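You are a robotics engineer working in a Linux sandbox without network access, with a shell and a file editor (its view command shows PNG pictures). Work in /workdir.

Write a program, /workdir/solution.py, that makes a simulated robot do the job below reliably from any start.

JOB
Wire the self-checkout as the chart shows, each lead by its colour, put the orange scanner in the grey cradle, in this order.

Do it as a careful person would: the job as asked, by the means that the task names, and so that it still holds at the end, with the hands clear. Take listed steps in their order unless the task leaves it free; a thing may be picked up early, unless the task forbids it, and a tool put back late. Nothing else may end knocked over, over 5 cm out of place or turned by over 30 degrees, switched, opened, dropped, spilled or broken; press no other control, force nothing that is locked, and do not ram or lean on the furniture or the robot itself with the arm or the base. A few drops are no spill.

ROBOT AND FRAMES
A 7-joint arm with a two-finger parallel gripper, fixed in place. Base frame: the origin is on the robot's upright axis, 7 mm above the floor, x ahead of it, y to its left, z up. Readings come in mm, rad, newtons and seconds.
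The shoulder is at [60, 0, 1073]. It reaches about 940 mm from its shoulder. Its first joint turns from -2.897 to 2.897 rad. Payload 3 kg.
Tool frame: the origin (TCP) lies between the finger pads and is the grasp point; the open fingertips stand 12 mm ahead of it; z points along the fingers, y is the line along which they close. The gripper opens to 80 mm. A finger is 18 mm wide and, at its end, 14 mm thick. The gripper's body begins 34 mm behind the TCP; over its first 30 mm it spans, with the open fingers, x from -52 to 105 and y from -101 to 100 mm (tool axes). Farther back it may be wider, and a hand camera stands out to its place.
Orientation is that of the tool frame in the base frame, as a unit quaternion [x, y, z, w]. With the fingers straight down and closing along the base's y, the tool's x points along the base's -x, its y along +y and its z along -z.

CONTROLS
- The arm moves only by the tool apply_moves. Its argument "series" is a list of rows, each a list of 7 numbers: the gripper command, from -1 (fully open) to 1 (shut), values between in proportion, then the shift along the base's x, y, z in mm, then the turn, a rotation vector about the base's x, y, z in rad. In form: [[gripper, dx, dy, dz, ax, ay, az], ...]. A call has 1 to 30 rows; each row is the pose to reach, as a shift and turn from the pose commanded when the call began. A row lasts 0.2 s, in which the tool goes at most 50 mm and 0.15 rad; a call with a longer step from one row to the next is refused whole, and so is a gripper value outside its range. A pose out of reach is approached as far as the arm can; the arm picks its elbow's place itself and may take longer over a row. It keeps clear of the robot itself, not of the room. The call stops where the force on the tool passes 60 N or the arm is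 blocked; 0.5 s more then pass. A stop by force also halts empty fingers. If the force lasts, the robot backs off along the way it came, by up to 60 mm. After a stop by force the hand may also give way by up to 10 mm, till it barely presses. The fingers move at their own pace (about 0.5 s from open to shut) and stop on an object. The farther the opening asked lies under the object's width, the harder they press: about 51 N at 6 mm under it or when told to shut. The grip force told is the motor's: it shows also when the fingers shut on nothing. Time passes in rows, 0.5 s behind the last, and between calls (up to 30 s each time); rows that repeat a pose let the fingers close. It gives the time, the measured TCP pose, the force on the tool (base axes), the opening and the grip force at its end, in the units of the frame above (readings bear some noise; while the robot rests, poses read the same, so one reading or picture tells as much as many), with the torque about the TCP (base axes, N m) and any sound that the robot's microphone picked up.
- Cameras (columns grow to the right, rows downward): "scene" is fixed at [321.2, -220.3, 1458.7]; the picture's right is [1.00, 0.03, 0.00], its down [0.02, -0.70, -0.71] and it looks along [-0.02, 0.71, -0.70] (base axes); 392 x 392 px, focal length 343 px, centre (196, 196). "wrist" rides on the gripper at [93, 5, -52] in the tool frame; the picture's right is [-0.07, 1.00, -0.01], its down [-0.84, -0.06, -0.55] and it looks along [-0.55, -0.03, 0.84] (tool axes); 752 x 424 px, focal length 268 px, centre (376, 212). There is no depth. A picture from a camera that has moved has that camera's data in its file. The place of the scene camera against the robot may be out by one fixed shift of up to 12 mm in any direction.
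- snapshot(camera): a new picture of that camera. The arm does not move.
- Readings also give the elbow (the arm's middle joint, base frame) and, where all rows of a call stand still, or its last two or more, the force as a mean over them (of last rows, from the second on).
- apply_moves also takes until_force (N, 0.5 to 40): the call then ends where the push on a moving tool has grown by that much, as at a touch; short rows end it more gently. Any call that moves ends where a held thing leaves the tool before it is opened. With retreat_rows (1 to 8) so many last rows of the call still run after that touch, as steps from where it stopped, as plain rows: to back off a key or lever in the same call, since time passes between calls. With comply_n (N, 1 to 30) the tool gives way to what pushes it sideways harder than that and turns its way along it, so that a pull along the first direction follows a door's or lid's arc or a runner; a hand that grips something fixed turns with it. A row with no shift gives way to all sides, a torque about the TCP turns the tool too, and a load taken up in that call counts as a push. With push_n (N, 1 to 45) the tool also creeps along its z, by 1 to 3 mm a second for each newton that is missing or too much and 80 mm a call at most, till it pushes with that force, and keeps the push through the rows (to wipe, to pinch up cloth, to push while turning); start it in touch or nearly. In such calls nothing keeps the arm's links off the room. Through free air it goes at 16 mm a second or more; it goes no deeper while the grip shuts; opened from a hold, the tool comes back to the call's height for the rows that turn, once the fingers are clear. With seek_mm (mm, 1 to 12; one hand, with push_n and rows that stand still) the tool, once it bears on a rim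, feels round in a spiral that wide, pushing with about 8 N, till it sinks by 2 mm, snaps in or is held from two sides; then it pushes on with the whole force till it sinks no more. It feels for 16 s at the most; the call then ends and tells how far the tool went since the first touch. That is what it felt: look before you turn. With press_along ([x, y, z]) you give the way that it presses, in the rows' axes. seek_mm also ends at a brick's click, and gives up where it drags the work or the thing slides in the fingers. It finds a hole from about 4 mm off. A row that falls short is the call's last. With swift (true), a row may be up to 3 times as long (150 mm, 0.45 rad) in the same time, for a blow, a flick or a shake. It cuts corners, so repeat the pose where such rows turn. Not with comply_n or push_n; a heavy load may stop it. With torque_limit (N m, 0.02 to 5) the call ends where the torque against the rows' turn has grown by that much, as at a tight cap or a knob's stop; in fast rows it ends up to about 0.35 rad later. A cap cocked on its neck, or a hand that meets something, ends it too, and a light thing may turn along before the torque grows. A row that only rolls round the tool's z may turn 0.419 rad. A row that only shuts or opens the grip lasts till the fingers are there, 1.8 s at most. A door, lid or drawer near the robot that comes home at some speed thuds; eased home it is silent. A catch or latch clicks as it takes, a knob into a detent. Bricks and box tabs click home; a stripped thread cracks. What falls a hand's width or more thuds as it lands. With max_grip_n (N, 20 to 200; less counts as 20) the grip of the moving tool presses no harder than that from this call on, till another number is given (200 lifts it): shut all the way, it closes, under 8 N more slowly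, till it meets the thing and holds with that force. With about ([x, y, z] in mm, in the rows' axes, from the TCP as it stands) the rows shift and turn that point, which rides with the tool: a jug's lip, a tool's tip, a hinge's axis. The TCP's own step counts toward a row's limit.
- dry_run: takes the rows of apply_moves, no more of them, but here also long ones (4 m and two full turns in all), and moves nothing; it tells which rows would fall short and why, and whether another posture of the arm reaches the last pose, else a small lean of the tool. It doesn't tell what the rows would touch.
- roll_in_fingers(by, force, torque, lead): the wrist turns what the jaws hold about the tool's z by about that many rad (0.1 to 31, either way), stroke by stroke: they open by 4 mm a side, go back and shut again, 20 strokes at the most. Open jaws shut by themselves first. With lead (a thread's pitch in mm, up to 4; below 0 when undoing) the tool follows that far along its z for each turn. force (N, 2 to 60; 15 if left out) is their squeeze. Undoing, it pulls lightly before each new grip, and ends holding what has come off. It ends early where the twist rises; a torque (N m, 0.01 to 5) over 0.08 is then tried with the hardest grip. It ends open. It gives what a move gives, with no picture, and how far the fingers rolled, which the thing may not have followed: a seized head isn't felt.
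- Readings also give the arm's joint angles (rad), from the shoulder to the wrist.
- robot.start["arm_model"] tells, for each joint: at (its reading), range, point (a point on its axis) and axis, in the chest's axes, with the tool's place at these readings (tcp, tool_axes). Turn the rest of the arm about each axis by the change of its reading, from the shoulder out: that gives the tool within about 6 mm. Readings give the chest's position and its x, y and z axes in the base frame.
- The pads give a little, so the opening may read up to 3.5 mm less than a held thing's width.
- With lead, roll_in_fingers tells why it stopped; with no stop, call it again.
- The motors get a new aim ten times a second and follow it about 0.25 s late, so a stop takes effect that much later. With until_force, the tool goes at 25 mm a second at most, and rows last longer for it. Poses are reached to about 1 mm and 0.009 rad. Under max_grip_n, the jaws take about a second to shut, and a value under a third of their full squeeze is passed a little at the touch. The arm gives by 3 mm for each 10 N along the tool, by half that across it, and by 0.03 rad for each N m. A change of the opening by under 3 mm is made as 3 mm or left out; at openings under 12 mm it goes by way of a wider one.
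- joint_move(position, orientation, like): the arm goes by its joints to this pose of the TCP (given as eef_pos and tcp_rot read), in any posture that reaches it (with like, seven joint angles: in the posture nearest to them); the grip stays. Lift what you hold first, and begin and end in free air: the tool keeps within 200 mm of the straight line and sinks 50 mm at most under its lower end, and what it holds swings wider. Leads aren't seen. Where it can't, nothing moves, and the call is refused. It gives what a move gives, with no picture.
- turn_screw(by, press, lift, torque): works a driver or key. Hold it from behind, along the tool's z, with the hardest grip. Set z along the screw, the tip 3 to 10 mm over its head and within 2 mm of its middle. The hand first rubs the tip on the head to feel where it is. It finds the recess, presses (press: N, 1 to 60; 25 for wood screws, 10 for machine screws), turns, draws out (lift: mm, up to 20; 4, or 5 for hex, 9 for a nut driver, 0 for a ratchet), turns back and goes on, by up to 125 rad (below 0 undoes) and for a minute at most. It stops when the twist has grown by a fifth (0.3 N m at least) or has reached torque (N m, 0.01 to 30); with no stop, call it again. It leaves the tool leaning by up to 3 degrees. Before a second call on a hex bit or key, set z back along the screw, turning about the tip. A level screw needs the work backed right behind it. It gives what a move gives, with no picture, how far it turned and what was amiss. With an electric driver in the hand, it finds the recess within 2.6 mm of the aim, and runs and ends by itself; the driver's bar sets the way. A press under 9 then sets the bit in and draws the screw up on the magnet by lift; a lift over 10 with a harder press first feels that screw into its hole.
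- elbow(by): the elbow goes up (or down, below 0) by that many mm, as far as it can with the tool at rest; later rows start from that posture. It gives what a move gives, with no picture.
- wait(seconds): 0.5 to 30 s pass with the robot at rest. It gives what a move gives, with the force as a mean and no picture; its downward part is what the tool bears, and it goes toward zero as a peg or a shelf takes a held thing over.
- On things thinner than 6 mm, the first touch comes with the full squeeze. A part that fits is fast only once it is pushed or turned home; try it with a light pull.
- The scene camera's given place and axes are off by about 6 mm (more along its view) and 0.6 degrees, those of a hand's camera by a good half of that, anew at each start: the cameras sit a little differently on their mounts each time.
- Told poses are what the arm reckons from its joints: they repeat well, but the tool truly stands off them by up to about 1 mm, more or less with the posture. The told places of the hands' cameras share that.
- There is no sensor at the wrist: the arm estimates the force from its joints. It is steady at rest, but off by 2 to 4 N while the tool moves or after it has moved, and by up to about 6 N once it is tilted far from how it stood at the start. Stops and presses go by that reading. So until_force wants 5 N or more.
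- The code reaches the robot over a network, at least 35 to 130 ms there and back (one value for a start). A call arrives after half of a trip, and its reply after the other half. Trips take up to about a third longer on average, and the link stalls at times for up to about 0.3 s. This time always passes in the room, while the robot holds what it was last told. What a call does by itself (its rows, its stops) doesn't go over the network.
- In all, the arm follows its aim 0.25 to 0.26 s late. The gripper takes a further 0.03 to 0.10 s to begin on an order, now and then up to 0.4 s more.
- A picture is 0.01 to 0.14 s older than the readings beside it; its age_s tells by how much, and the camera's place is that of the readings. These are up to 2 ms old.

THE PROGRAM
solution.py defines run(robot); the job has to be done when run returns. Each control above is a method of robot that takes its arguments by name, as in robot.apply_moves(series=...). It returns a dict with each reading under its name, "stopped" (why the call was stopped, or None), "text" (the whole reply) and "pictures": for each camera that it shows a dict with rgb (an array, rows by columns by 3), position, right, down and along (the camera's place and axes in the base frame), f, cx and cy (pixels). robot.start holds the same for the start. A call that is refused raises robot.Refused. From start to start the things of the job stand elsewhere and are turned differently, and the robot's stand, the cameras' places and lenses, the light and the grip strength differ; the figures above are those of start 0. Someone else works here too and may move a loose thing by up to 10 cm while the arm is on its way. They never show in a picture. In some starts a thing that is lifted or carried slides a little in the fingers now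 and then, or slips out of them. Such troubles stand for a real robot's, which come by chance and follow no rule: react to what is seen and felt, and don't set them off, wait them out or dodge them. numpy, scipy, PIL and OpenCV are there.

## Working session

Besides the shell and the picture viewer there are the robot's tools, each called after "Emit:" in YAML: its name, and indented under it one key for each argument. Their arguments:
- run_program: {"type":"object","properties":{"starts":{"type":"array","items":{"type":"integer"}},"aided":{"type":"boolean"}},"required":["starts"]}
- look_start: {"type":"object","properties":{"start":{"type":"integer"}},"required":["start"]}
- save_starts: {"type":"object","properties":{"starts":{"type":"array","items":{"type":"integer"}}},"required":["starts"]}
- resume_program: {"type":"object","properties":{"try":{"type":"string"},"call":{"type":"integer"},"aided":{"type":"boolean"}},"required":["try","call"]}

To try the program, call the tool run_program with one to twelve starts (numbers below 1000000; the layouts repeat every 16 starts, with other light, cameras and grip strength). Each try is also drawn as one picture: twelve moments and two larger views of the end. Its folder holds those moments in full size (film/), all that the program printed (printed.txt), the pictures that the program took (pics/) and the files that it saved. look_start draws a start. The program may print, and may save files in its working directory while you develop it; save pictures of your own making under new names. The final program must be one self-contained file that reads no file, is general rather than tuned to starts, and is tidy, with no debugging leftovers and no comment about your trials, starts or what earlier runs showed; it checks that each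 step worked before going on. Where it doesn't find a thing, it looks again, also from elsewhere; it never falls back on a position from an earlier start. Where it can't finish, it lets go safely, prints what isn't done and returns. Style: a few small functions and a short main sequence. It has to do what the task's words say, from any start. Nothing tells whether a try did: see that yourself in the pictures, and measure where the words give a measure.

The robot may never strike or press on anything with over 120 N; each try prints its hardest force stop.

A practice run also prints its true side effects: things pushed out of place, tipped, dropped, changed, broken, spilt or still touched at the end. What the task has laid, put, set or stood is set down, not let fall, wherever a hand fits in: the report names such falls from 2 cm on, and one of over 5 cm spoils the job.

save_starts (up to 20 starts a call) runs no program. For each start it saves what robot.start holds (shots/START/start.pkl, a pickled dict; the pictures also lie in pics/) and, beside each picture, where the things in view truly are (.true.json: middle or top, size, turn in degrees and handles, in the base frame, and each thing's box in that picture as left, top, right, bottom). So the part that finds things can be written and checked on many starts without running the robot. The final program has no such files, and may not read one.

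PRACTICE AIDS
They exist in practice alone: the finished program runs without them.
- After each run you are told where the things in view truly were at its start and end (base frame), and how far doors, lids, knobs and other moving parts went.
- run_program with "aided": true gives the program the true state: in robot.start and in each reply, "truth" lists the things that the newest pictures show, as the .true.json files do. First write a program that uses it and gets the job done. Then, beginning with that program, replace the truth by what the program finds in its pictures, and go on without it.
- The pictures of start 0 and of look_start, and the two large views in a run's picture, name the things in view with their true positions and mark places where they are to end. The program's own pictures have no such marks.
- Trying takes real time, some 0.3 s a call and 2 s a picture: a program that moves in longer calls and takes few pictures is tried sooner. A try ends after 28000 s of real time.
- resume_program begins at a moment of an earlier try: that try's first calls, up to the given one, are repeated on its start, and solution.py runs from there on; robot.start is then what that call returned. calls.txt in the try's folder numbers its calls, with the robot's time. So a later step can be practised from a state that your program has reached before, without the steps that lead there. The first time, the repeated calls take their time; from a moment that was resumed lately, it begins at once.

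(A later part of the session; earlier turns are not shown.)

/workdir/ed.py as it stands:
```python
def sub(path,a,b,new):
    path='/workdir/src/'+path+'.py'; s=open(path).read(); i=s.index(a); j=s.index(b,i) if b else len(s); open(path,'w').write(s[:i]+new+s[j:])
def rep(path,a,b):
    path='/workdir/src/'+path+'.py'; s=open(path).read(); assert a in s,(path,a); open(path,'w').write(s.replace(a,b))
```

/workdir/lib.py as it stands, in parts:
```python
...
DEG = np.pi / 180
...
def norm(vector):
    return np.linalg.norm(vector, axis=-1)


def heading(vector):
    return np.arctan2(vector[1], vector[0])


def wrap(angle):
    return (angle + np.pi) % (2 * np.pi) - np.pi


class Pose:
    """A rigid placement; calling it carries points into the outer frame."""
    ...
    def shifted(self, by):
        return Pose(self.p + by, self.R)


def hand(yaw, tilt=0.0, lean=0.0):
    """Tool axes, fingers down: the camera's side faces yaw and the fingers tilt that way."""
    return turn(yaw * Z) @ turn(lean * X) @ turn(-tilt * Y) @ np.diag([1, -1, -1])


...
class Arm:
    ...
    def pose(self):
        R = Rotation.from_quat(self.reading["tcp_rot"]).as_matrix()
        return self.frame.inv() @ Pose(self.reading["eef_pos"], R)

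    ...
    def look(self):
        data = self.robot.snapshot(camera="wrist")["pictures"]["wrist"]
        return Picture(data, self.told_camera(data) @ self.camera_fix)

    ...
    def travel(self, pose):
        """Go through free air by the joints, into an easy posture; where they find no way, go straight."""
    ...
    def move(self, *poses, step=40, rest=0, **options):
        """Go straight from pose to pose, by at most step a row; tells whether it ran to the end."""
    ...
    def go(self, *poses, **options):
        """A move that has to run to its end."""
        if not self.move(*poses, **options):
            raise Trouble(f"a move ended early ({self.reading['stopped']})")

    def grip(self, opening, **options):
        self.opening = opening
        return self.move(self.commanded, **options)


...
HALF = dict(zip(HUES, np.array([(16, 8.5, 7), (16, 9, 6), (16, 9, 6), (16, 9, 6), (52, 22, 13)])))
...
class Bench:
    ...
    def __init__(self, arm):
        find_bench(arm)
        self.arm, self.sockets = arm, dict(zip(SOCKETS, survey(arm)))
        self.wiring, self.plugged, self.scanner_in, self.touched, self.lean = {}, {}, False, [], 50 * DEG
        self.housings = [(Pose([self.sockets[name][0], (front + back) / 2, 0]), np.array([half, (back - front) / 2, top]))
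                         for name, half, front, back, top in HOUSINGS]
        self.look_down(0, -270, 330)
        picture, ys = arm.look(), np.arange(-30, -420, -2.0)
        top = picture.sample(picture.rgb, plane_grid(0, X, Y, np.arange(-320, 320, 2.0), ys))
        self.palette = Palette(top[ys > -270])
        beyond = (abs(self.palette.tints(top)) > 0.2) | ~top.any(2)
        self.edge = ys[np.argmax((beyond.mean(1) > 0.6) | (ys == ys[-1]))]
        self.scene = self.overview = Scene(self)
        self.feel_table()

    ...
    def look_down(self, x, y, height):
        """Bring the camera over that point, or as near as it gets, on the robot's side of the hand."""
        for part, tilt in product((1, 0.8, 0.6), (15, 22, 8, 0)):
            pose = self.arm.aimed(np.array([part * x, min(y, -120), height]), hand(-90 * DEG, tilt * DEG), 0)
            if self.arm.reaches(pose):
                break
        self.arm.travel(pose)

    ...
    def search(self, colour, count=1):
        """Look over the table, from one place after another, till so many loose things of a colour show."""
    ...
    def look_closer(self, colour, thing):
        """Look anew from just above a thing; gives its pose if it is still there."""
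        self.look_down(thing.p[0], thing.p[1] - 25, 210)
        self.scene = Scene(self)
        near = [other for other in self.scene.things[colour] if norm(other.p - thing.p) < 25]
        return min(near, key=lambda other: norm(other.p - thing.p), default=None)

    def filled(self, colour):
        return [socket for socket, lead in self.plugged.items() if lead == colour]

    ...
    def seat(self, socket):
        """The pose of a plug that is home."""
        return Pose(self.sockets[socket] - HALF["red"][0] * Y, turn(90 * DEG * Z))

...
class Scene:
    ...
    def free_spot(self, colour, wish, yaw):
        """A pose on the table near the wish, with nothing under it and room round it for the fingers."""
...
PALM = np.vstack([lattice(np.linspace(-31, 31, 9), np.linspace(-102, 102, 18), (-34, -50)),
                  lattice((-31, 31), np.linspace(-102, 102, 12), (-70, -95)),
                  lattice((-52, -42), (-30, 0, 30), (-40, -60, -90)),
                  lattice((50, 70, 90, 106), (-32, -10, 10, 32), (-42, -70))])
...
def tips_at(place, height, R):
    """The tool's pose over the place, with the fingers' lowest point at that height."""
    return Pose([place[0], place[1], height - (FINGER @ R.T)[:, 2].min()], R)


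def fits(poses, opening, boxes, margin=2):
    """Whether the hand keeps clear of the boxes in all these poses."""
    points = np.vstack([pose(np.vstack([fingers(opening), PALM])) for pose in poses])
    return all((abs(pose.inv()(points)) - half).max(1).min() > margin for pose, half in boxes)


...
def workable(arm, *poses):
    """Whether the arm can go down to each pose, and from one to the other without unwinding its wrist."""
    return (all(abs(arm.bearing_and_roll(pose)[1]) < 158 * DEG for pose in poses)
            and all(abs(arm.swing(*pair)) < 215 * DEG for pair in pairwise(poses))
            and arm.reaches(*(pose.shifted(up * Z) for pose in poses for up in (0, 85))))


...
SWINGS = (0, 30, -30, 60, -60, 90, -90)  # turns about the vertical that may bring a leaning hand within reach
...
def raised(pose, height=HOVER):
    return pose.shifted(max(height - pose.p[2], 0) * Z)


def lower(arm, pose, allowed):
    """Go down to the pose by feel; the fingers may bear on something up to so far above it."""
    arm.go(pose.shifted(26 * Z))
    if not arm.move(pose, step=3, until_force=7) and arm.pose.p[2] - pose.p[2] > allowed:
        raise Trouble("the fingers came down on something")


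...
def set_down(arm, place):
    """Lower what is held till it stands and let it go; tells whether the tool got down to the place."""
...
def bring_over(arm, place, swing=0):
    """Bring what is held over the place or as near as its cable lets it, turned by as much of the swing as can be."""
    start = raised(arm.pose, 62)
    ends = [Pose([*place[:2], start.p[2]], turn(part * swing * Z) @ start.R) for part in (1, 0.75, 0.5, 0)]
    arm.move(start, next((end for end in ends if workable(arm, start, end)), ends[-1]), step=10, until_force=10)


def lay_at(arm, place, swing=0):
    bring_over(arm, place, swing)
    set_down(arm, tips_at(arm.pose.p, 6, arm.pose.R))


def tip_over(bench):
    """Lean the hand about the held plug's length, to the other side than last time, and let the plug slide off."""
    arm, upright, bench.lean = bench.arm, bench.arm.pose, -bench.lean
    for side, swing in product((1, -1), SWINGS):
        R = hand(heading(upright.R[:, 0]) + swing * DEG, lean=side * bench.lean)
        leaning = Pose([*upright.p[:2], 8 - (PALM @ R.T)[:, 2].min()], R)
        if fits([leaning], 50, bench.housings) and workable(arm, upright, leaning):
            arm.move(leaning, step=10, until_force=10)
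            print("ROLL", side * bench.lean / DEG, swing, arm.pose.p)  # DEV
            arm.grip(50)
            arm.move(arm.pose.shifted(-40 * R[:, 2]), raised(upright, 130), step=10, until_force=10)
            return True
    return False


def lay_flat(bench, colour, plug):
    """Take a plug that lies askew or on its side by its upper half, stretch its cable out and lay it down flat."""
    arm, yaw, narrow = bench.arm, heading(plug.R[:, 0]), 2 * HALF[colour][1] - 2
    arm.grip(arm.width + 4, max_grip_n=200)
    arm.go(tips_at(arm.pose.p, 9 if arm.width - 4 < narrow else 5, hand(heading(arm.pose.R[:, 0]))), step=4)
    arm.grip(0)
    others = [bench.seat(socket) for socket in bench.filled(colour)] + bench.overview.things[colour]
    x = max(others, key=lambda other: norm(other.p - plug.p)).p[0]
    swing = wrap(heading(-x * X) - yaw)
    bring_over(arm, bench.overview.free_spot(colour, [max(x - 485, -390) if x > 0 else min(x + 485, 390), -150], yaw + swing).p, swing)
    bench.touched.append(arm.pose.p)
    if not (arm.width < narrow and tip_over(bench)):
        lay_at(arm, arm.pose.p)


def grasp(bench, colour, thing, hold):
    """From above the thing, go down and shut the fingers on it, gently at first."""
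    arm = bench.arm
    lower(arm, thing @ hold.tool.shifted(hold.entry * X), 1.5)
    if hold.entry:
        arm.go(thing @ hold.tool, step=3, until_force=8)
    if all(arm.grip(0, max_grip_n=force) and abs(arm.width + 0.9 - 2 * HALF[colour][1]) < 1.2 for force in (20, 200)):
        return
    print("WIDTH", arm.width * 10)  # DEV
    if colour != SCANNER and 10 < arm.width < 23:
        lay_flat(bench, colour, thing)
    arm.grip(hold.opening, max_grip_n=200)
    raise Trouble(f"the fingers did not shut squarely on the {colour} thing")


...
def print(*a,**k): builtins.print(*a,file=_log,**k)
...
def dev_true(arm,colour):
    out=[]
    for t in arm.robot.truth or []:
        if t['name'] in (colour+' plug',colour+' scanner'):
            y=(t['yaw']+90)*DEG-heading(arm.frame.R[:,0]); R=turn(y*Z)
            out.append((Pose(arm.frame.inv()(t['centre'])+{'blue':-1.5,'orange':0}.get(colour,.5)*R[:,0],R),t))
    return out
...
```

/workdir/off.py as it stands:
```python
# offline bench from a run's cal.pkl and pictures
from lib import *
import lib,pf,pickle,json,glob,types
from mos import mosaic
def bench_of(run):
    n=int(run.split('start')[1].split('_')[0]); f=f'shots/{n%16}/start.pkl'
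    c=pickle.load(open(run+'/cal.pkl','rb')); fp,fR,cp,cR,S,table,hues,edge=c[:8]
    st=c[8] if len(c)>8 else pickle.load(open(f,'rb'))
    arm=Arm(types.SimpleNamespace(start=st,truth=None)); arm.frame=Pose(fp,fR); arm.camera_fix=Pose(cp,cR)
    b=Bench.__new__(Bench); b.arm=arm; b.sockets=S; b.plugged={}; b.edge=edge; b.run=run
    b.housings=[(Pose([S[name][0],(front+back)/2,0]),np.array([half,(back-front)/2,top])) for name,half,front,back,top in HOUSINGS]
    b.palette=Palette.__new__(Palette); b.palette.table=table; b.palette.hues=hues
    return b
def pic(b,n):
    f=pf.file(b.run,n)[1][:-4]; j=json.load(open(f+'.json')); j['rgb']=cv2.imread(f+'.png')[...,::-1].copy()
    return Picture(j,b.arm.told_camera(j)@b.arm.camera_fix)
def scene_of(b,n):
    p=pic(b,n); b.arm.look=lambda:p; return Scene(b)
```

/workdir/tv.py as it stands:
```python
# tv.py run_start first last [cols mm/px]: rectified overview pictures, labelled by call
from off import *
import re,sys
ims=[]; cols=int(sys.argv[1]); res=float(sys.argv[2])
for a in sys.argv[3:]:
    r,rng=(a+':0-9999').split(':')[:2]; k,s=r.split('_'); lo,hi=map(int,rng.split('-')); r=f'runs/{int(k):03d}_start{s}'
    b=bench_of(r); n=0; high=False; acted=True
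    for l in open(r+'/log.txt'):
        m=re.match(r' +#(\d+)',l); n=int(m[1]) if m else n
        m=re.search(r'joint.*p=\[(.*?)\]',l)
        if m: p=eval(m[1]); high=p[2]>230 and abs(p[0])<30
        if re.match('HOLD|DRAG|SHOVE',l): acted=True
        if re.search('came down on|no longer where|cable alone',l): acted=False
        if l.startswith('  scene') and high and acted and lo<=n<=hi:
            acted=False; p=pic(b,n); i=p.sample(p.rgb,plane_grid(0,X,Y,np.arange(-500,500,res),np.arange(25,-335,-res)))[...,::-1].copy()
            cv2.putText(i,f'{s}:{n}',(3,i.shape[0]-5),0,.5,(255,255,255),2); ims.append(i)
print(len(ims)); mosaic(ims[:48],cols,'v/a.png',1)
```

```bash
cd /workdir && cat src/f_plan.py src/dev_log.py; cat st sm mk
```

```text
# ---------------------------------------------------------------- where the hand fits

FINGERTIP = 12
FINGER = np.vstack([lattice((-9, 0, 9), np.linspace(inner, outer, 3), [z]) for z, inner, outer in
                    ((12, 0, 14), (7, 0, 14), (2, 0, 15), (-4, 0, 16), (-10, 0, 17), (-22, 10, 27), (-34, 20, 36))])
PALM = np.vstack([lattice(np.linspace(-31, 31, 9), np.linspace(-102, 102, 18), (-34, -50)),
                  lattice((-31, 31), np.linspace(-102, 102, 12), (-70, -95)),
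                  lattice((-52, -42), (-30, 0, 30), (-40, -60, -90)),
                  lattice((50, 70, 90, 106), (-32, -10, 10, 32), (-42, -70))])

PINCH = 20  # the opening round a cable

# The tool's pose on a thing. The fingers go down by entry farther along it, comb other cables
# aside, shut, and draw it along its length by each of draws, out from under those cables.
Hold = namedtuple("Hold", "tool opening entry draws")


def fingers(opening):
    right = FINGER + opening / 2 * Y
    return np.vstack([right, right * [1, -1, 1]])


def tips_at(place, height, R):
    """The tool's pose over the place, with the fingers' lowest point at that height."""
    return Pose([place[0], place[1], height - (FINGER @ R.T)[:, 2].min()], R)


def fits(poses, opening, boxes, margin=2):
    """Whether the hand keeps clear of the boxes in all these poses."""
    points = np.vstack([pose(np.vstack([fingers(opening), PALM])) for pose in poses])
    return all((abs(pose.inv()(points)) - half).max(1).min() > margin for pose, half in boxes)


def way_down(pose):
    return [pose.shifted(up * Z) for up in (0, 10, 20, 45, 80)]


def workable(arm, *poses):
    """Whether the arm can go down to each pose, and from one to the other without unwinding its wrist."""
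    return (all(abs(arm.bearing_and_roll(pose)[1]) < 158 * DEG for pose in poses)
            and all(abs(arm.swing(*pair)) < 215 * DEG for pair in pairwise(poses))
            and arm.reaches(*(pose.shifted(up * Z) for pose in poses for up in (0, 85))))


def finger_places(scene, colour, thing):
    """Yields cost, place along the thing, the tips' height and the rest of a hold, by the cables that lie there."""
    length, width, _ = HALF[colour]
    clutter, others, nose = scene.clutter(colour, thing), scene.clutter(colour), length + TIP[colour] + 4

    @cache
    def beside(along, opening):
        ys = np.linspace(width + 2, opening / 2 + 15, 9)
        return scene.cover(clutter, thing(lattice(along + np.linspace(-11, 11, 12), np.r_[ys, -ys], [0])))

    @cache
    def across(rear, front):
        top = lattice(np.linspace(rear, front, 30), np.linspace(3 - width, width - 3, 7), [HALF[colour][2]])
        return scene.cover(others, thing(top), 0)

    if colour == SCANNER:
        alongs, heights, slacks, entries = (-10, 0, -22), (12.5,), (8, 4), (0, -15, 15, -30, 30, -45, 45, -60, 70)
    else:
        alongs, heights, slacks, entries = (-3, -8, 1), (1.2, 4.7), (6, 3), (0, -12, 12, -24, 24)
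    for along, height, slack, entry in product(alongs, heights, slacks, entries):
        opening, down = 2 * (width + slack), along + entry
        cost = (beside(down, opening) + 0.3 * beside(along, opening)) * (400 if height < 4 else 70)
        cost += 400 * across(down - 11, down + 11) + 7 * abs(entry) / length
        cost += 3 * alongs.index(along) + 12 * heights.index(height) + 4 * slacks.index(slack)
        draws = [along - nose] * bool(down < nose and across(down, nose))
        draws += [along + length] * bool(colour == SCANNER and down > -length and across(-length, down))
        yield cost + 10 * len(draws), along, height, (opening, entry, draws)


def hand_turns(arm, colour, way):
    """Yields cost and the tool's axes on a thing, where the arm reaches it in each pose along its way."""
    for side, tilt in product([0] if colour == SCANNER else [0, 180], (0, 10, 18, 28, -20)):
        tool = Pose(10 * Z - 4 * X, turn(-tilt * DEG * Y) @ hand(side * DEG))
        if workable(arm, *(pose @ tool for pose in way)):
            yield 0.4 * abs(tilt - 10) + abs(arm.swing(way[0] @ tool, way[-1] @ tool)) / (8 * DEG), tool.R


def plan_hold(scene, colour, thing, way, tries):
    """The best hold on the thing to bring it along the way, or None; after many tries a poorer one will do."""
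    boxes, (_, width, half_height) = scene.obstacles(thing), HALF[colour]
    limit = 35 + 6 * tries - 30 * scene.bench.tries_at(thing.p)
    places = [place for place in finger_places(scene, colour, thing) if place[0] < limit]
    options = product(hand_turns(scene.bench.arm, colour, [thing, *way]), places)
    for (_, R), (cost, along, height, rest) in sorted(options, key=lambda pair: pair[0][0] + pair[1][0]):
        hold = Hold(tips_at([along, 0], height - half_height, R), *rest)
        here = way_down(thing @ hold.tool.shifted(hold.entry * X))
        here += [pose for draw in [0, *hold.draws] for pose in way_down(thing @ hold.tool.shifted(draw * X))]
        if fits(here, hold.opening, boxes, 3) and fits([way[-1] @ hold.tool], 2 * width + 5, boxes, 1):
            print("HOLD", colour, round(cost), along, height, *rest, "side", round(R[0, 0]), "tilt", round(np.arccos(-R[2, 2]) / DEG))  # DEV
            return hold
    return None


def pinches(scene, colour, ends, behind):
    """Yields cost and pose for taking a cable about so far behind a plug, that plug and the length left over."""
    clutter, others, ys = scene.clutter(), scene.clutter(colour), np.linspace(9, PINCH / 2 + 15, 7)
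    for cable, plug in ends:
        for at, skew in product(range(2, len(cable) - 2), (0, -25, 25)):
            spot = Pose(cable[at], turn((heading(cable[at - 2] - cable[at + 2]) + skew * DEG) * Z))
            crowd = (scene.cover(clutter, spot(lattice(np.linspace(-11, 11, 8), np.r_[ys, -ys], [0])))
                     + scene.cover(others, spot(lattice(np.linspace(-20, 20, 16), (-6, 0, 6), [0]))))
            strands = sum(norm(strand[:25] - spot.p).min() < 12 for strand, _ in ends if strand is not cable)
            cost = 500 * crowd + 40 * strands + 0.15 * abs(at * CABLE_STEP - behind) + 0.2 * abs(skew)
            cost += 30 * scene.bench.tries_at(spot.p)
            yield cost, spot, plug, CABLE_LENGTH - at * CABLE_STEP - norm(plug - cable[0]) - 20


def pulls(scene, colour, plug, pinched):
    """Shifts of a pinched place on the cable, those first that bring the plug best into the open."""
    shifts = np.array([turn(way * DEG * Z) @ X * far for way in range(0, 360, 15) for far in (50, 80, 120, 170, 230, 300)])
    ends = pinched + shifts
    towed = ends + (plug - ends) * np.minimum(norm(plug - pinched) / norm(plug - ends), 1)[:, None]
    room, clutter = lattice(*[np.linspace(-40, 40, 21)] * 2, [0]), scene.clutter(colour) + 0.3 * scene.clutter()
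    cost = sum(scene.awkwardness(places) + 200 * scene.cover(clutter, places[:, None] + room)
               + np.maximum(40 - norm(places - plug), 0) for places in (towed, (towed + plug + shifts) / 2))
    for twin in scene.things[colour]:
        if 10 < norm(twin.p - plug) < 60:  # it follows a pull along the lead, but not one across it
            cost += np.maximum(110 - abs(twin.inv()(plug + shifts)[:, 1]), 0)
    order = np.argsort(cost + 0.25 * norm(shifts) + 0.4 * scene.awkwardness(ends))
    return shifts[order][ends[order, 1] > scene.bench.edge + 30]


def pulls_aside(scene, colour, plug, pinched):
    """Shifts of a pinched place on the cable toward the table's left end, the longest first."""
    farthest = max(-350 - norm(plug - pinched), -590)
    return lattice(np.arange(farthest, min(farthest + 120, pinched[0] - 40), 20), [scene.bench.edge + 100], pinched[2:]) - pinched


def plan_drag(scene, colour, ends, shifts=pulls, behind=0):
    """Where the fingers take a lead and where they leave it, to tow one of its ends."""
    bench, boxes = scene.bench, scene.obstacles()
    anchors = [bench.seat(socket)(-25 * X) for socket in bench.filled(colour)]
    for cost, spot, plug, slack in sorted(pinches(scene, colour, ends, behind), key=lambda way: way[0]):
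        turns = [hand(heading(spot.R[:, 0]) + side, tilt * DEG) for tilt, side in product((0, 15, -15, 28), (0, np.pi))]
        starts = [tips_at(spot.p - 9 * R[:, 2], 0.5, R) for R in turns]
        starts = [start for start in starts if fits(way_down(start), PINCH, boxes, 3) and workable(bench.arm, start)]
        for shift, start in product(starts and shifts(scene, colour, plug, spot.p), starts):
            end = start.shifted(shift)
            if (all(norm(end.p - anchor) < slack for anchor in anchors) and fits(way_down(end), PINCH, boxes)
                    and fits([start.shifted(shift / 2)], 5, bench.housings) and workable(bench.arm, start, end)):
                print("DRAG", colour, round(cost), "slack", round(slack), spot.p[:2].round(), shift[:2].round(), "tilt", round(np.arccos(-start.R[2, 2]) / DEG))  # DEV
                return start, end
    raise NoRoom(f"there is no room for the hand at the {colour} lead")


def shoves(scene, scanner):
    """Yields cost, point of contact, outward normal there and the shift, for ways to push the scanner into the open."""
    length, width, _ = HALF[SCANNER]
    contacts = [(15 * abs(part), [part * length, side * width, 0], side * Y) for side in (-1, 1) for part in (0, -0.9, 0.9)]
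    contacts += [(10, [end * length, 0, 0], end * X) for end in (-1, 1)]
    body = scanner(lattice(np.linspace(-length, length, 7), (3 - width, 0, width - 3), [0]))
    room = scanner(lattice(np.linspace(-length, length, 20), np.linspace(-width - 25, width + 25, 20), [0]))
    clutter, boxes = scene.clutter(SCANNER), scene.obstacles(scanner)
    for (cost, contact, normal), veer, far in product(contacts, (0, -18, 18, -35, 35), (45, 70, 100)):
        shift = turn(veer * DEG * Z) @ scanner.R @ -normal * far
        swept = np.vstack([body + part * shift for part in (0.25, 0.5, 0.75, 1, 1.25)])
        cost += scene.awkwardness(scanner(contact) + shift) + 200 * (swept[:, 1].min() < scene.bench.edge)
        cost += 0.1 * far + 0.2 * abs(veer) + 150 * scene.cover(clutter, room + shift) + 30 * scene.bench.tries_at(scanner(contact))
        cost += 15 * sum((abs(pose.inv()(swept)) < half).all(1).any() for pose, half in boxes + scene.bench.housings)
        yield cost, scanner(contact), scanner.R @ normal, shift


def plan_shove(scene, scanner):
    """Where the shut fingers begin and end a push that frees the scanner."""
    bench, boxes = scene.bench, scene.obstacles(scanner)
    yaws = [heading(scanner.R[:, 0]) + quarter * 90 * DEG for quarter in (1, 3, 0, 2)] + [90 * DEG, -90 * DEG]
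    for cost, contact, normal, shift in sorted(shoves(scene, scanner), key=lambda way: way[0]):
        for tilt, yaw in product((0, 15, 25, 35), yaws):
            start = tips_at(contact, 8, hand(yaw, tilt * DEG))
            tips = start(fingers(0))
            start = start.shifted((2.5 - ((tips[tips[:, 2] < 2 * HALF[SCANNER][2]] - contact) @ normal).min()) * normal)
            path = [start.shifted(part * shift) for part in (0, 0.3, 0.6, 1)]
            if fits(way_down(start), 0, boxes) and fits(path, 0, bench.housings) and workable(bench.arm, start, path[-1]):
                print("SHOVE", round(cost), scanner.inv()(contact), shift, "yaw", round(yaw / DEG), "tilt", tilt)  # DEV
                return start, path[-1]
    raise NoRoom("there is no room for the hand at the scanner")


import time, pickle
np.set_printoptions(precision=2, suppress=True, linewidth=160)
import builtins
_log=open('log.txt','w',buffering=1)
def print(*a,**k): builtins.print(*a,file=_log,**k)
import os
RES=eval(open('/workdir/resume.txt').read()) if os.path.exists('/workdir/resume.txt') else None
if RES: RES['cal']=pickle.load(open('/workdir/runs/'+RES['run']+'/cal.pkl','rb'))
def dev_resume(arm):
    if not RES: return
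    fp,fR,cp,cR,S,table,hues,edge=RES['cal'][:8]; st=RES['cal'][8]
    arm.mount=Pose(st['eef_pos'],Rotation.from_quat(st['tcp_rot']).as_matrix()).inv()@arm.told_camera(st['pictures']['wrist'])
    arm.frame=Pose(fp,fR); arm.camera_fix=Pose(cp,cR); arm.opening=0 if arm.reading['grip_force']>10 else arm.width
    b=Bench.__new__(Bench); b.arm=arm; b.sockets=S; b.edge=edge; b.touched=[]; b.scanner_in=False; b.lean=50*DEG
    b.wiring=dict(zip([s for s in SOCKETS if s!='port 3'],'red yellow red yellow green blue green blue'.split()))
    b.plugged={SOCKETS[int(k)]:b.wiring[SOCKETS[int(k)]] for k in RES['in']}
    b.housings=[(Pose([S[name][0],(front+back)/2,0]),np.array([half,(back-front)/2,top])) for name,half,front,back,top in HOUSINGS]
    b.palette=Palette.__new__(Palette); b.palette.table=table; b.palette.hues=hues
    pickle.dump(RES['cal'],open('cal.pkl','wb'))
    for k,c in enumerate(RES.get('steps',[])):
        try: step(b,c,k) if c in undone(b) else 0
        except Trouble as t: print('Trying again:',t); free_hand(b)
    exec(RES.get('code',''),{**globals(),"b":b,"arm":arm}); b.look_down(0,-220,330); dev_end(b,b.wiring,b.scanner_in)
    return True
class Logged:
    def __init__(s, robot):
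        s.r=robot; s.start={**(RES['cal'][8] if RES else {}),**{k:v for k,v in robot.start.items() if not RES or k!='pictures'}}; s.Refused=robot.Refused; s.n=0; s.truth=robot.start.get('truth'); s.quiet=False
    def __getattr__(s, name):
        def call(**kw):
            t0=time.time()
            try: r=getattr(s.r,name)(**kw)
            except s.r.Refused as e:
                print('   REFUSED',name,e,kw if name!='apply_moves' else ''); raise
            s.n+=1
            if r.get('truth'): s.truth=r['truth']
            if name in('snapshot',): print(f'   #{s.n} snap {kw["camera"]} {r.get("taken")}')
            elif name=='dry_run': print(r['text'])
            else:
                known=('t:','eef_pos','tcp_rot','force:','ft_torque','grip_','joint','elbow','chest','mean force')
                extra=[l for l in r['text'].split('\n') if not l.startswith(known)]
                print(f'   #{s.n} {name[:5]} t={r["t"]} ({time.time()-t0:.1f}) p={np.round(s.arm.frame.inv()(r["eef_pos"]),1).tolist()} F={np.round(r["force"]@s.arm.frame.R,1).tolist()} r={np.round(rotvec(s.arm.frame.R.T@Rotation.from_quat(r["tcp_rot"]).as_matrix()@s.arm.aim.R.T@s.arm.frame.R)/DEG,1).tolist() if RES else ""} w={r["grip_width"]}/{r["grip_force"]}',{k:v for k,v in kw.items() if k not in("series","position","orientation","like","press_along")},len(kw.get('series',[])),*extra)
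            return r
        return call
def dev_true(arm,colour):
    out=[]
    for t in arm.robot.truth or []:
        if t['name'] in (colour+' plug',colour+' scanner'):
            y=(t['yaw']+90)*DEG-heading(arm.frame.R[:,0]); R=turn(y*Z)
            out.append((Pose(arm.frame.inv()(t['centre'])+{'blue':-1.5,'orange':0}.get(colour,.5)*R[:,0],R),t))
    return out
def dev_truth(arm,tag,colour,pose,score):
    T=dev_true(arm,colour); s=f'  ~{tag} {colour} at {pose.p.round(1).tolist()} pitch {np.arcsin(pose.R[2,0])/DEG:.1f} score {score:.2f}'
    if T:
        p,t=min(T,key=lambda a:norm(a[0].p-pose.p)); s+=f" true-off {pose.inv()(p.p).round(1).tolist()} dyaw {wrap(heading(p.R[:,0])-heading(pose.R[:,0]))/DEG:.0f} tilt {t['tilt']} h {t['foot_top_z'][1]-t['foot_top_z'][0]:.0f}"
    print(s)
def dev_scene(scene):
    print('  scene',*[f"{c[0]}({t.p[0]:.0f},{t.p[1]:.0f},{heading(t.R[:,0])/DEG:.0f}/{t.score*100:.0f})" for c in HUES for t in scene.things[c]])
_kept=[]
def dev_keep(arm,view,tag,colour,expected):
    _kept.append((tag,arm.robot.n,colour,arm.pose.p,arm.pose.R,expected.p,expected.R,[(a.p,a.R,t) for a,t in dev_true(arm,colour)])); pickle.dump(_kept,open('kept.pkl','wb'))
def dev_cal(bench):
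    arm=bench.arm; pickle.dump((arm.frame.p,arm.frame.R,arm.camera_fix.p,arm.camera_fix.R,bench.sockets,bench.palette.table,bench.palette.hues,bench.edge,dict(arm.robot.start)),open('cal.pkl','wb'))
def dev_end(bench,wiring,done):
    arm=bench.arm; Scene(bench)
    for k,c in wiring.items(): dev_truth(arm,'END '+k,c,bench.seat(k),0)
    dev_truth(arm,'END cradle',SCANNER,bench.cradled(),0)
    print('RESULT',len(bench.plugged),done,arm.reading['t']); builtins.print('RESULT',len(bench.plugged),done)
#!/bin/bash
for r in "$@"; do echo -n "${r#*start}: "; grep -E "^(WIDTH|SHIFT|DRAG|SHOVE|FETCH|PUSH|RESULT|HOLD|ROCK|HOOKED|UNHOOK|CAUGHT|FLAT|FAST|LIFT|Trying)|thud|pop|passed its limit" $r/log.txt | awk '{ if($1=="WIDTH") printf "W%d ", $2/10+0.5; else if($1=="PUSH") printf "%s ", ($NF=="1"?"+":"-"); else if($1=="ROCK") printf "R%s ", ($NF=="1"?"+":"-"); else if($1=="RESULT") printf "=%s %s", $2,$3; else if($1=="HOLD") printf "%s", substr($2,1,1); else if($1=="DRAG") printf "D%s ", substr($2,1,1); else if($1=="FLAT") printf "fl "; else if($1=="FAST") printf "fast:%s ", $2; else if($1=="SHIFT") printf "sh "; else if($1=="Trying") printf "!(%s %s) ", $(NF-1), $NF; else if($1 ~ /^#/) printf "<%s%s%s%s> ", $1, ($0~/thud/?" thud":""), ($0~/pop/?" pop":""), ($0~/passed/?" STOP":""); else printf "%s ", substr($1,1,1)}'; echo; done
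#!/usr/bin/env python3
# compact story of runs
import sys,re
for run in sys.argv[1:]:
    out=[];n=0
    for l in open(run+'/log.txt'):
        m=re.match(r' +#(\d+)',l); n=int(m[1]) if m else n
        if m:
            for k in ('pop','thud','crack'):
                if k in l: out.append('<'+k+'>')
            f=re.search(r'passed its limit at (\d+)',l)
            if f: out.append(f'<STOP {f[1]}N #{n}>')
            if 'out of reach' in l: out.append('<reach>')
        elif re.match(r'NEXT|LIFT|FLAT|FAST|WIDTH|ROCK|SLID|ONTOP|HOLD|SHOVE|PUSH|Trying|CRADLE|RESULT|SETDOWN|DRAG|FETCH|ROLL|SHIFT|HOOKED|CAUGHT|Not done| +REFUSED',l):
            l=re.sub(r'np.float64\((.*?)\)',r'\1',l.strip())
            if not l.startswith('CRADLE'): l=re.sub(r'-?\d+\.\d*',lambda m:str(round(float(m[0]))),l)
            l=re.sub(r' +',' ',l).replace('[ ','[').replace(' ]',']').replace('Trying again: ',f'!#{n} ').replace(' []','').replace('side 1 tilt ','A').replace('side -1 tilt ','B').replace('the ','').replace('card ','')
            l=re.sub(r'^HOLD \w+','H',l); l=re.sub(r' [67]\](.*) t \d+',r']\1',l); l=l.replace('NEXT',f'#{n}')
            if l.startswith('PUSH'): l='ok' if l.endswith('1') else l
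            out.append(l[:64])
    print(run.split('/')[-1],' | '.join(out))
#!/bin/bash
cd /workdir; cat src/a_base.py src/b_arm.py src/c_survey.py src/d_see.py src/e_bench.py src/f_plan.py src/g_act.py src/dev_log.py > solution.py; cp solution.py lib.py; sed -i "s/^_log=open.*/import sys; _log=sys.stdout/" lib.py; python3 -c "import lib"
```

```bash
cd /workdir && ./seg 57_141 180 192 170; ./seg 57_129 194 203 170; cat > resume.txt <<'EOF'
dict(run='045_start134',code='''
C='red'
def T(tag):
    b.look_down(0,-220,330); arm.look(); print(tag,arm.robot.n,[(p.p.round(),round(heading(p.R[:,0])/DEG),np.diff(t['foot_top_z'])) for p,t in dev_true(arm,C)])
def take():
    sc=b.search(C,1); plug=b.look_closer(C,sc.things[C][0]); yaw=heading(plug.R[:,0])
    g=next(g for g in (tips_at(plug.p,5,hand(yaw+s)) for s in (0,np.pi)) if workable(arm,g)); arm.grip(32); arm.travel(raised(g)); lower(arm,g,2); arm.grip(0); print('W',arm.width)
for k,w in enumerate((4,6)):
    if k: take()
    else: arm.grip(0,max_grip_n=200); print('W',arm.width,arm.pose.p,heading(arm.pose.R[:,0])/DEG)
    arm.move(raised(arm.pose,62))
    arm.move(Pose([-150,-170,300],arm.pose.R),step=15,until_force=7)
    for _ in range(w): arm.robot.wait(seconds=30)
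    arm.move(Pose([30,-170,70],arm.pose.R),step=15)
    set_down(arm,tips_at(arm.pose.p,5,arm.pose.R)); T('after')
    if min(np.diff(t['foot_top_z'])[0] for p,t in dev_true(arm,C) if p.p[2]<22)<14: break
''',**{'in':'013'})
EOF
```

```text
#180 p=[-40.1 -22.9 39.0] F=[1.7 -20.7 4.4] w=16.8/62.5 1 
#181 p=[-40.1 -23.0 39.0] F=[1.4 -6.9 3.0] w=16.8/63.6 1 
#182 p=[-40.1 -22.9 39.3] F=[3.3 -21.8 3.9] w=16.8/62.9 4 
#183 p=[-40.3 -18.0 39.4] F=[1.9 -25.4 3.0] w=16.8/62.2 4 heard: snap 
#184 p=[-40.3 -18.0 39.4] F=[1.3 -6.6 2.4] w=16.8/63.0 1 
PUSH [-0.26  0.96  0.83] 1
#185 p=[-40.3 -18.0 39.3] F=[1.5 -1.3 1.4] w=22.8/0.0 1 
#186 p=[-40.3 -18.0 39.4] F=[1.4 -1.2 1.1] w=22.8/0.0 1 
#187 p=[-40.5 -17.3 169.8] F=[1.0 -2.2 0.6] w=22.8/0.0 {uf10} 7 
#188 joint p=[2.1 -142.8 257.4] F=[2.0 -3.2 0.6] w=22.8/0.0 0 
scene b(100,-135,164/89) b(56,-68,148/83) y(-96,-113,-62/68) r(53,-263,-153/92) r(28,-213,-153/86) g(-241,-231,-1/91) g(-240,-259,25/90)
CROSS yellow 0 [104]
#190 joint p=[-94.9 -60.8 137.7] F=[2.2 -2.5 1.9] w=22.8/0.1 0 
scene b(100,-135,162/92) b(56,-68,148/91) y(-95,-112,-64/74)
NEXT yellow [ -96.35 -112.56    6.  ] -62 reader t 403.1
HOLD yellow 14 -8 1.2 30.0 0 [] side 1 tilt 18
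#192 p=[-94.5 -60.0 138.0] F=[2.6 -2.3 0.6] w=29.8/0.1 1 
#194 p=[-149.4 -79.8 12.4] F=[-1.3 -1.2 -0.6] w=2.7/32.2 1
#195 p=[-64.4 -164.8 54.1] F=[-2.0 -0.5 -0.4] w=2.7/31.9 {uf12} 29
#196 p=[-64.9 -163.7 15.0] F=[-1.2 -1.1 0.0] w=2.7/32.2 {uf7} 8
#197 p=[-64.8 -163.8 15.0] F=[-0.9 -1.0 -0.1] w=60.1/0.1 1
#198 p=[-64.6 -164.6 169.6] F=[-1.7 -0.8 -1.1] w=60.1/0.1 {uf10} 8
#200 joint p=[2.5 -143.3 256.6] F=[-2.1 -1.1 -1.5] w=60.1/0.1 0
scene b(17,-239,-167/95) b(6,-186,-169/92) y(31,-84,-11/84) y(-80,-124,118/61) r(100,-185,164/90) r(114,-136,172/89) g(-325,-244,-2/85) g(-347,-216,-32/83)
CROSS yellow 0 [70 40]
#202 joint p=[32.2 -42.8 136.1] F=[-1.2 -0.8 -1.6] w=60.1/0.1 0
scene y(30,-84,-9/93) y(-80,-127,113/78) r(114,-137,173/99)
NEXT yellow [ 30.6  -83.97   6.  ] -11 port 2 t 424.7
```

Emit:
resume_program:
  try: "045_start134"
  call: 373
  aided: true

```text
start 134: the program ran to its end; ended at 1120 s after 40 calls; force stops 0; side effects: none; picture: runs/066_start134/film.png
truly, at the start (base frame, mm): red lead middle [456.0, -209.0, 750.0]; red plug middle [443.0, -57.0, 752.0], turned -5.0 degrees; red plug middle [498.0, -62.0, 752.0], turned -6.0 degrees; yellow lead middle [466.0, 295.0, 749.0]; yellow plug middle [505.0, 133.0, 752.0], turned -132.0 degrees; yellow plug middle [553.0, 194.0, 752.0], turned -176.0 degrees; green lead middle [415.0, 137.0, 750.0]; green plug middle [403.0, -30.0, 752.0], turned 164.0 degrees; green plug middle [400.0, 13.0, 752.0], turned 172.0 degrees; blue lead middle [474.0, -290.0, 751.0]; blue plug middle [545.0, -179.0, 755.0], turned -17.0 degrees; blue plug middle [571.0, -162.0, 753.0], turned -26.0 degrees; orange scanner middle [585.0, -30.0, 759.0], turned -163.0 degrees; grey cradle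 top [691.0, 207.0, 792.0], turned -91.0 degrees
truly, at the end (base frame, mm): red lead middle [481.0, 187.0, 760.0]; red plug middle [612.0, 352.0, 776.0], turned -90.0 degrees; red plug middle [451.0, -20.0, 757.0], turned -172.0 degrees; yellow lead middle [472.0, 165.0, 761.0]; yellow plug middle [607.0, 49.0, 776.0], turned -93.0 degrees; yellow plug middle [610.0, 208.0, 776.0], turned -91.0 degrees; green lead middle [439.0, 522.0, 749.0]; green plug middle [377.0, 352.0, 752.0], turned 168.0 degrees; green plug middle [459.0, 409.0, 752.0], turned 143.0 degrees; blue lead middle [420.0, 120.0, 750.0]; blue plug middle [534.0, 273.0, 754.0], turned -44.0 degrees; blue plug middle [532.0, -63.0, 753.0], turned -150.0 degrees; grey cradle top [691.0, 207.0, 792.0], turned -91.0 degrees
RESULT 3 False
```

```bash
cd /workdir && ./rl 170
```

```text
   #1 p=[7.9 -208.9 14.6] F=[2.1 0.0 0.1] r=[-0.0 0.0 0.0] w=11.7/16.5 {'max_grip_n': 200} 1
W 11.7 [   7.89 -208.93   14.6 ] 14.278332399173342
   #2 p=[7.7 -208.7 61.9] F=[1.3 -1.6 -0.6] r=[0.1 -0.1 0.0] w=11.7/16.8 {} 2
   #3 p=[-150.5 -170.5 299.9] F=[1.4 -0.8 -1.4] r=[0.0 -0.2 -0.0] w=11.7/16.3 {'until_force': 7} 20
   #4 wait p=[-150.4 -170.4 299.9] F=[1.5 -0.6 -1.2] r=[-0.0 -0.0 0.0] w=11.7/16.3 {'seconds': 30} 0
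   #5 wait p=[-150.4 -170.4 299.9] F=[1.5 -0.7 -1.4] r=[-0.0 -0.0 0.0] w=11.7/16.3 {'seconds': 30} 0
   #6 wait p=[-150.4 -170.4 299.9] F=[1.5 -0.6 -1.3] r=[-0.0 -0.0 0.0] w=11.7/16.5 {'seconds': 30} 0
   #7 wait p=[-150.4 -170.4 299.9] F=[1.5 -0.7 -1.3] r=[-0.0 -0.0 0.0] w=11.7/16.1 {'seconds': 30} 0
   #8 p=[29.9 -170.3 69.8] F=[1.1 1.2 2.3] r=[-0.0 -0.0 0.2] w=11.7/16.8 {} 20
   #9 p=[29.5 -169.9 34.5] F=[-1.3 -0.2 1.2] r=[0.1 0.1 0.0] w=11.7/16.7 {'until_force': 9} 8
   #10 p=[29.9 -169.9 13.8] F=[0.7 2.4 1.1] r=[-0.1 0.1 -0.2] w=11.7/16.2 {'until_force': 6} 13 stopped in row 13: the force on the tool changed by as much as was asked; 
SETDOWN [-0.    0.4  -4.63]
   #11 p=[29.9 -169.9 13.8] F=[0.7 2.3 1.3] r=[-0.1 0.1 -0.2] w=31.7/0.1 {} 1
   #12 p=[29.0 -170.1 169.9] F=[2.7 0.1 -2.2] r=[0.0 0.0 -0.1] w=31.7/0.0 {'until_force': 10} 8
   #13 joint p=[-1.9 -145.1 254.5] F=[-0.2 -0.3 -0.7] r=[-3.2 -4.6 -104.5] w=31.7/0.0 {} 0
   #14 snap wrist 
after 14 [(array([-343.  -15.   30.]) 91 array([13.])) (array([  33. -171.   10.]) 12 array([20.]))]
   #15 joint p=[-1.9 -145.0 254.4] F=[-0.1 -0.4 -0.4] r=[-0.1 -0.3 -0.1] w=31.7/0.0 {} 0
   #16 snap wrist 
   #17 joint p=[30.8 -119.1 133.9] F=[1.1 0.3 1.3] r=[-0.2 -0.2 -0.1] w=31.7/0.0 {} 0
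   #18 snap wrist 
   #19 p=[30.7 -119.2 134.2] F=[0.9 0.1 1.4] r=[-0.1 -0.3 -0.1] w=31.7/0.1 {} 1
   #20 joint p=[32.9 -170.8 99.7] F=[1.1 -0.7 0.0] r=[11.1 13.4 100.8] w=31.7/0.1 {} 0
   #21 p=[32.8 -171.0 43.2] F=[0.5 -0.2 -1.1] r=[0.1 -0.1 -0.1] w=31.7/0.0 {} 2
   #22 p=[32.5 -170.8 16.8] F=[0.1 -2.3 0.3] r=[0.0 0.0 -0.1] w=31.7/0.1 {'until_force': 7} 9
   #23 p=[32.5 -170.8 17.0] F=[0.4 -2.4 0.4] r=[0.1 0.1 -0.1] w=11.4/27.4 {} 1
W 11.4
   #24 p=[32.6 -171.1 61.6] F=[0.4 -0.7 0.1] r=[0.0 -0.2 -0.1] w=11.4/27.3 {} 2
   #25 p=[-150.6 -170.1 299.7] F=[0.3 0.5 -0.9] r=[-0.1 -0.3 -0.0] w=11.4/26.7 {'until_force': 7} 20
   #26 wait p=[-150.4 -170.1 299.6] F=[0.5 0.6 -0.5] r=[-0.0 -0.0 0.0] w=11.4/27.2 {'seconds': 30} 0
   #27 wait p=[-150.4 -170.1 299.6] F=[0.4 0.7 -0.6] r=[-0.0 -0.0 0.0] w=11.4/26.8 {'seconds': 30} 0
   #28 wait p=[-150.4 -170.1 299.6] F=[0.5 0.7 -0.5] r=[-0.0 -0.0 0.0] w=11.4/27.2 {'seconds': 30} 0
   #29 wait p=[-150.4 -170.1 299.6] F=[0.6 1.0 -0.3] r=[-0.0 -0.0 0.0] w=11.4/27.1 {'seconds': 30} 0
   #30 wait p=[-150.4 -170.1 299.6] F=[0.6 1.2 -0.7] r=[-0.0 -0.0 0.0] w=11.4/27.4 {'seconds': 30} 0
   #31 wait p=[-150.4 -170.1 299.6] F=[0.5 1.2 -0.7] r=[-0.0 -0.0 0.0] w=11.4/27.2 {'seconds': 30} 0
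   #32 p=[30.1 -169.2 69.8] F=[0.2 0.2 -0.6] r=[0.1 0.1 -0.1] w=11.4/26.7 {} 20
   #33 p=[29.8 -169.1 33.2] F=[0.2 0.2 -0.1] r=[0.1 0.1 0.0] w=11.4/27.4 {'until_force': 9} 8
   #34 p=[29.6 -169.8 17.0] F=[0.9 -0.1 0.5] r=[-0.1 0.1 0.1] w=11.4/26.7 {'until_force': 6} 13 stopped in row 11: the force on the tool changed by as much as was asked; 
SETDOWN [-0.49 -0.6  -0.03]
   #35 p=[29.7 -169.8 16.8] F=[1.2 0.0 0.3] r=[-0.1 0.1 0.1] w=32.3/0.1 {} 1
   #36 p=[29.6 -169.9 170.7] F=[0.3 0.3 -3.2] r=[-0.0 -0.0 0.1] w=32.3/0.1 {'until_force': 10} 8
   #37 joint p=[-2.2 -144.8 254.7] F=[-0.2 2.2 0.3] r=[-10.9 -13.5 -100.9] w=32.3/0.2 {} 0
   #38 snap wrist 
after 38 [(array([-343.  -15.   30.]) 91 array([13.])) (array([  31. -172.   11.]) 9 array([21.]))]
   #39 joint p=[-2.3 -144.8 254.6] F=[-0.1 2.0 0.0] r=[-0.2 -0.1 0.0] w=32.3/0.1 {} 0
   #40 snap wrist 
RESULT 3 False 1119.5
```

```bash
cd /workdir && python3 - <<'EOF'
from ed import *
sub('g_act','def tip_over(bench):','def grasp(','''def tip_over(bench):
    """Lean the hand about the held plug's length, the other way each time; once the cable has set so, let the plug slide off."""
    arm, upright, bench.side = bench.arm, bench.arm.pose, -bench.side
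    for side, swing in product((bench.side, -bench.side), SWINGS):
        turns = [hand(heading(upright.R[:, 0]) + swing * DEG, lean=side * lean * DEG) for lean in (0, 25, 50, 75, 50)]
        poses = [Pose([upright.p[0], -190, max(16 - (PALM @ R.T)[:, 2].min(), 70)], R) for R in turns]
        if fits(poses, 50, bench.housings) and workable(arm, upright, *poses):
            arm.move(*poses[:-1], step=10, until_force=10)
            for _ in range(5):
                arm.robot.wait(seconds=30)
            arm.move(poses[-1], step=10, until_force=10)
            print("ROLL", side, swing, arm.pose.p)  # DEV
            arm.grip(50)
            arm.move(arm.pose.shifted(-40 * arm.pose.R[:, 2]), raised(poses[0], 130), step=10, until_force=10)
            return True
    return False


def lay_flat(bench, colour, plug):
    """Take a plug that lies askew or on its side by its upper half, stretch its cable out and lay it down flat."""
    arm, yaw, narrow = bench.arm, heading(plug.R[:, 0]), 2 * HALF[colour][1] - 2
    arm.grip(arm.width + 4, max_grip_n=200)
    arm.go(tips_at(arm.pose.p, 9 if arm.width - 4 < narrow else 5, hand(heading(arm.pose.R[:, 0]))), step=4)
    arm.grip(0)
    others = [bench.seat(socket) for socket in bench.filled(colour)] + bench.overview.things[colour]
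    x = max(others, key=lambda other: norm(other.p - plug.p)).p[0]
    swing, far = wrap(heading(-x * X) - yaw), np.clip(x - 485 * np.sign(x), -370, 370)
    bring_over(arm, bench.overview.free_spot(colour, [far, -150], yaw + swing).p, swing)
    bench.touched.append(arm.pose.p)
    if not (arm.width < narrow and tip_over(bench)):
        lay_at(arm, arm.pose.p)


''')
rep('e_bench','self.touched, self.lean = {}, {}, False, [], 50 * DEG','self.touched, self.side = {}, {}, False, [], 1')
rep('dev_log','b.lean=50*DEG','b.side=1')
EOF
./mk; cat > resume.txt <<'EOF'
dict(run='057_start141',steps=['yellow']*3,**{'in':'3'})
EOF
```

```text
(no output)
```

Emit:
resume_program:
  try: "057_start141"
  call: 188
  aided: true

```text
start 141: the program ran to its end; ended at 850 s after 80 calls; force stops 0; side effects: none; picture: runs/067_start141/film.png
truly, at the start (base frame, mm): red lead middle [495.0, 313.0, 741.0]; red plug middle [345.0, 346.0, 744.0], turned 67.0 degrees; red plug middle [367.0, 396.0, 744.0], turned 67.0 degrees; yellow lead middle [158.0, 689.0, 740.0]; yellow plug middle [285.0, 596.0, 744.0], turned -132.0 degrees; yellow plug middle [290.0, 634.0, 744.0], turned -130.0 degrees; green lead middle [150.0, 583.0, 740.0]; green plug middle [260.0, 451.0, 744.0], turned -107.0 degrees; green plug middle [243.0, 536.0, 744.0], turned -141.0 degrees; blue lead middle [570.0, 318.0, 743.0]; blue plug middle [471.0, 395.0, 745.0], turned 25.0 degrees; blue plug middle [494.0, 472.0, 745.0], turned 10.0 degrees; orange scanner middle [426.0, 494.0, 751.0], turned 112.0 degrees; grey cradle top [428.0, 752.0, 784.0], turned -49.0 degrees
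truly, at the end (base frame, mm): red lead middle [495.0, 313.0, 741.0]; red plug middle [345.0, 346.0, 744.0], turned 67.0 degrees; red plug middle [367.0, 397.0, 744.0], turned 67.0 degrees; yellow lead middle [492.0, 344.0, 757.0]; yellow plug middle [621.0, 205.0, 747.0], turned 96.0 degrees; yellow plug middle [471.0, 577.0, 768.0], turned 132.0 degrees; green lead middle [88.0, 693.0, 740.0]; green plug middle [156.0, 570.0, 744.0], turned -115.0 degrees; green plug middle [177.0, 588.0, 744.0], turned -140.0 degrees; blue lead middle [570.0, 318.0, 743.0]; blue plug middle [471.0, 395.0, 745.0], turned 26.0 degrees; blue plug middle [494.0, 472.0, 745.0], turned 10.0 degrees; orange scanner middle [664.0, 33.0, 751.0], turned 39.0 degrees; grey cradle top [428.0, 752.0, 784.0], turned -49.0 degrees; wiring chart middle [644.0, 778.0, 867.0], turned -52.0 degrees
RESULT 1 False
```

```bash
cd /workdir && ./sm runs/067*; grep -E "~(hover|END reader)" runs/067*/log.txt
```

```text
067_start141 #4 yellow [-96 -113] -62 reader | H 13 -8 1 30 0 A18 | WIDTH 207 | SETDOWN [0 0 -2] | !#21 fingers did not shut squarely on yellow thing | #28 yellow [276 -183] 104 reader | H 13 -8 1 30 0 [-37] B18 | WIDTH 114 | ROLL -1 30 [376 -190 72] | !#48 fingers did not shut squarely on yellow thing | #55 yellow [340 -165] 67 reader | H 3 -8 1 30 0 A18 | WIDTH 115 | ROLL 1 30 [390 -190 72] | !#75 fingers did not shut squarely on yellow thing | RESULT 1 False 850
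  ~hover yellow at [-94.9, -111.5, 6.0] pitch 0.0 score 0.67 true-off [0.2, -2.4, 11.0] dyaw -13 tilt 56 h 44
  ~hover yellow at [274.0, -175.1, 6.0] pitch 0.0 score 0.63 true-off [-8.5, 3.3, 3.0] dyaw 5 tilt 90 h 18
  ~hover yellow at [336.0, -166.0, 6.0] pitch 0.0 score 0.66 true-off [1.2, 0.3, 3.0] dyaw 20 tilt 90 h 18
  ~END reader yellow at [-200.1, -16.0, 29.8] pitch 0.0 score 0.00 true-off [-0.6, -160.0, 0.2] dyaw -179 tilt 90 h 12
```

```bash
cd /workdir && ./seg 67_141 33 50 150; python3 tv.py 3 2.2 67_141:0-90; ls runs/067_start141/film
```

```text
#33 p=[277.8 -189.4 15.2] F=[-0.4 -3.7 0.6] r=[-0.0 0.3 -0.0] w=31.8/0.0 {uf7} 9 
#34 p=[277.9 -189.4 15.4] F=[-0.4 -3.7 0.7] r=[0.1 0.2 -0.0] w=11.4/24.8 {'max_grip_n': 20} 1 
WIDTH 114.0
#35 p=[277.9 -189.4 15.3] F=[-0.5 -3.3 0.7] r=[0.1 0.2 -0.0] w=15.4/0.0 {'max_grip_n': 200} 1 
#36 p=[278.4 -189.8 21.5] F=[0.7 -0.7 2.8] r=[-17.4 -4.2 0.0] w=15.4/0.0 3 
#37 p=[278.3 -189.4 20.8] F=[0.9 -1.1 3.2] r=[0.2 0.2 0.1] w=10.8/63.0 1 
#38 p=[375.2 -156.0 62.1] F=[1.0 -1.6 2.1] r=[0.6 0.1 -103.9] w=10.9/63.3 {uf10} 19 
#39 p=[375.2 -190.2 105.8] F=[-1.0 -4.5 0.4] r=[73.3 19.7 25.7] w=10.9/62.8 {uf10} 17 
#40 wait p=[375.2 -190.2 105.6] F=[-0.7 -4.7 0.2] r=[0.1 0.0 -0.1] w=10.8/62.8 {'seconds': 30} 0 
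#41 wait p=[375.2 -190.2 105.6] F=[-0.7 -4.8 0.4] r=[0.1 0.0 -0.1] w=10.8/62.9 {'seconds': 30} 0 
#42 wait p=[375.2 -190.2 105.6] F=[-0.9 -5.0 0.3] r=[0.1 0.0 -0.1] w=10.8/62.8 {'seconds': 30} 0 
#43 wait p=[375.2 -190.2 105.6] F=[-0.8 -4.7 0.3] r=[0.1 0.0 -0.1] w=10.8/63.3 {'seconds': 30} 0 
#44 wait p=[375.2 -190.2 105.6] F=[-0.9 -4.7 0.4] r=[0.1 0.0 -0.1] w=10.8/62.5 {'seconds': 30} 0 
#45 p=[375.8 -190.0 72.2] F=[-0.3 -4.2 1.7] r=[-21.7 -12.6 0.0] w=10.8/63.3 {uf10} 4 
ROLL -1 30 [ 375.78 -189.97   72.2 ]
#46 p=[375.5 -189.8 72.2] F=[-0.4 -4.1 2.0] r=[-0.1 -0.0 0.0] w=49.8/0.1 1 
#47 p=[375.5 -190.5 129.6] F=[2.7 -0.5 1.9] r=[-43.4 -24.9 0.1] w=49.8/0.0 {uf10} 11 
#48 p=[375.3 -189.9 129.7] F=[2.0 -0.8 2.4] r=[-0.1 0.2 0.2] w=29.8/0.0 {'max_grip_n': 200} 1 
Trying again: the fingers did not shut squarely on the yellow thing
#49 p=[375.4 -189.8 129.8] F=[2.1 -1.1 2.3] r=[-0.1 0.2 0.2] w=29.8/0.1 1 
#50 p=[375.4 -190.4 170.2] F=[2.4 -2.5 0.8] r=[-0.1 0.2 0.0] w=29.8/0.1 {uf10} 3 
4
00_396s.png
01_427s.png
02_451s.png
03_516s.png
04_546s.png
05_577s.png
06_608s.png
07_640s.png
08_675s.png
09_773s.png
10_835s.png
11_850s.png
```

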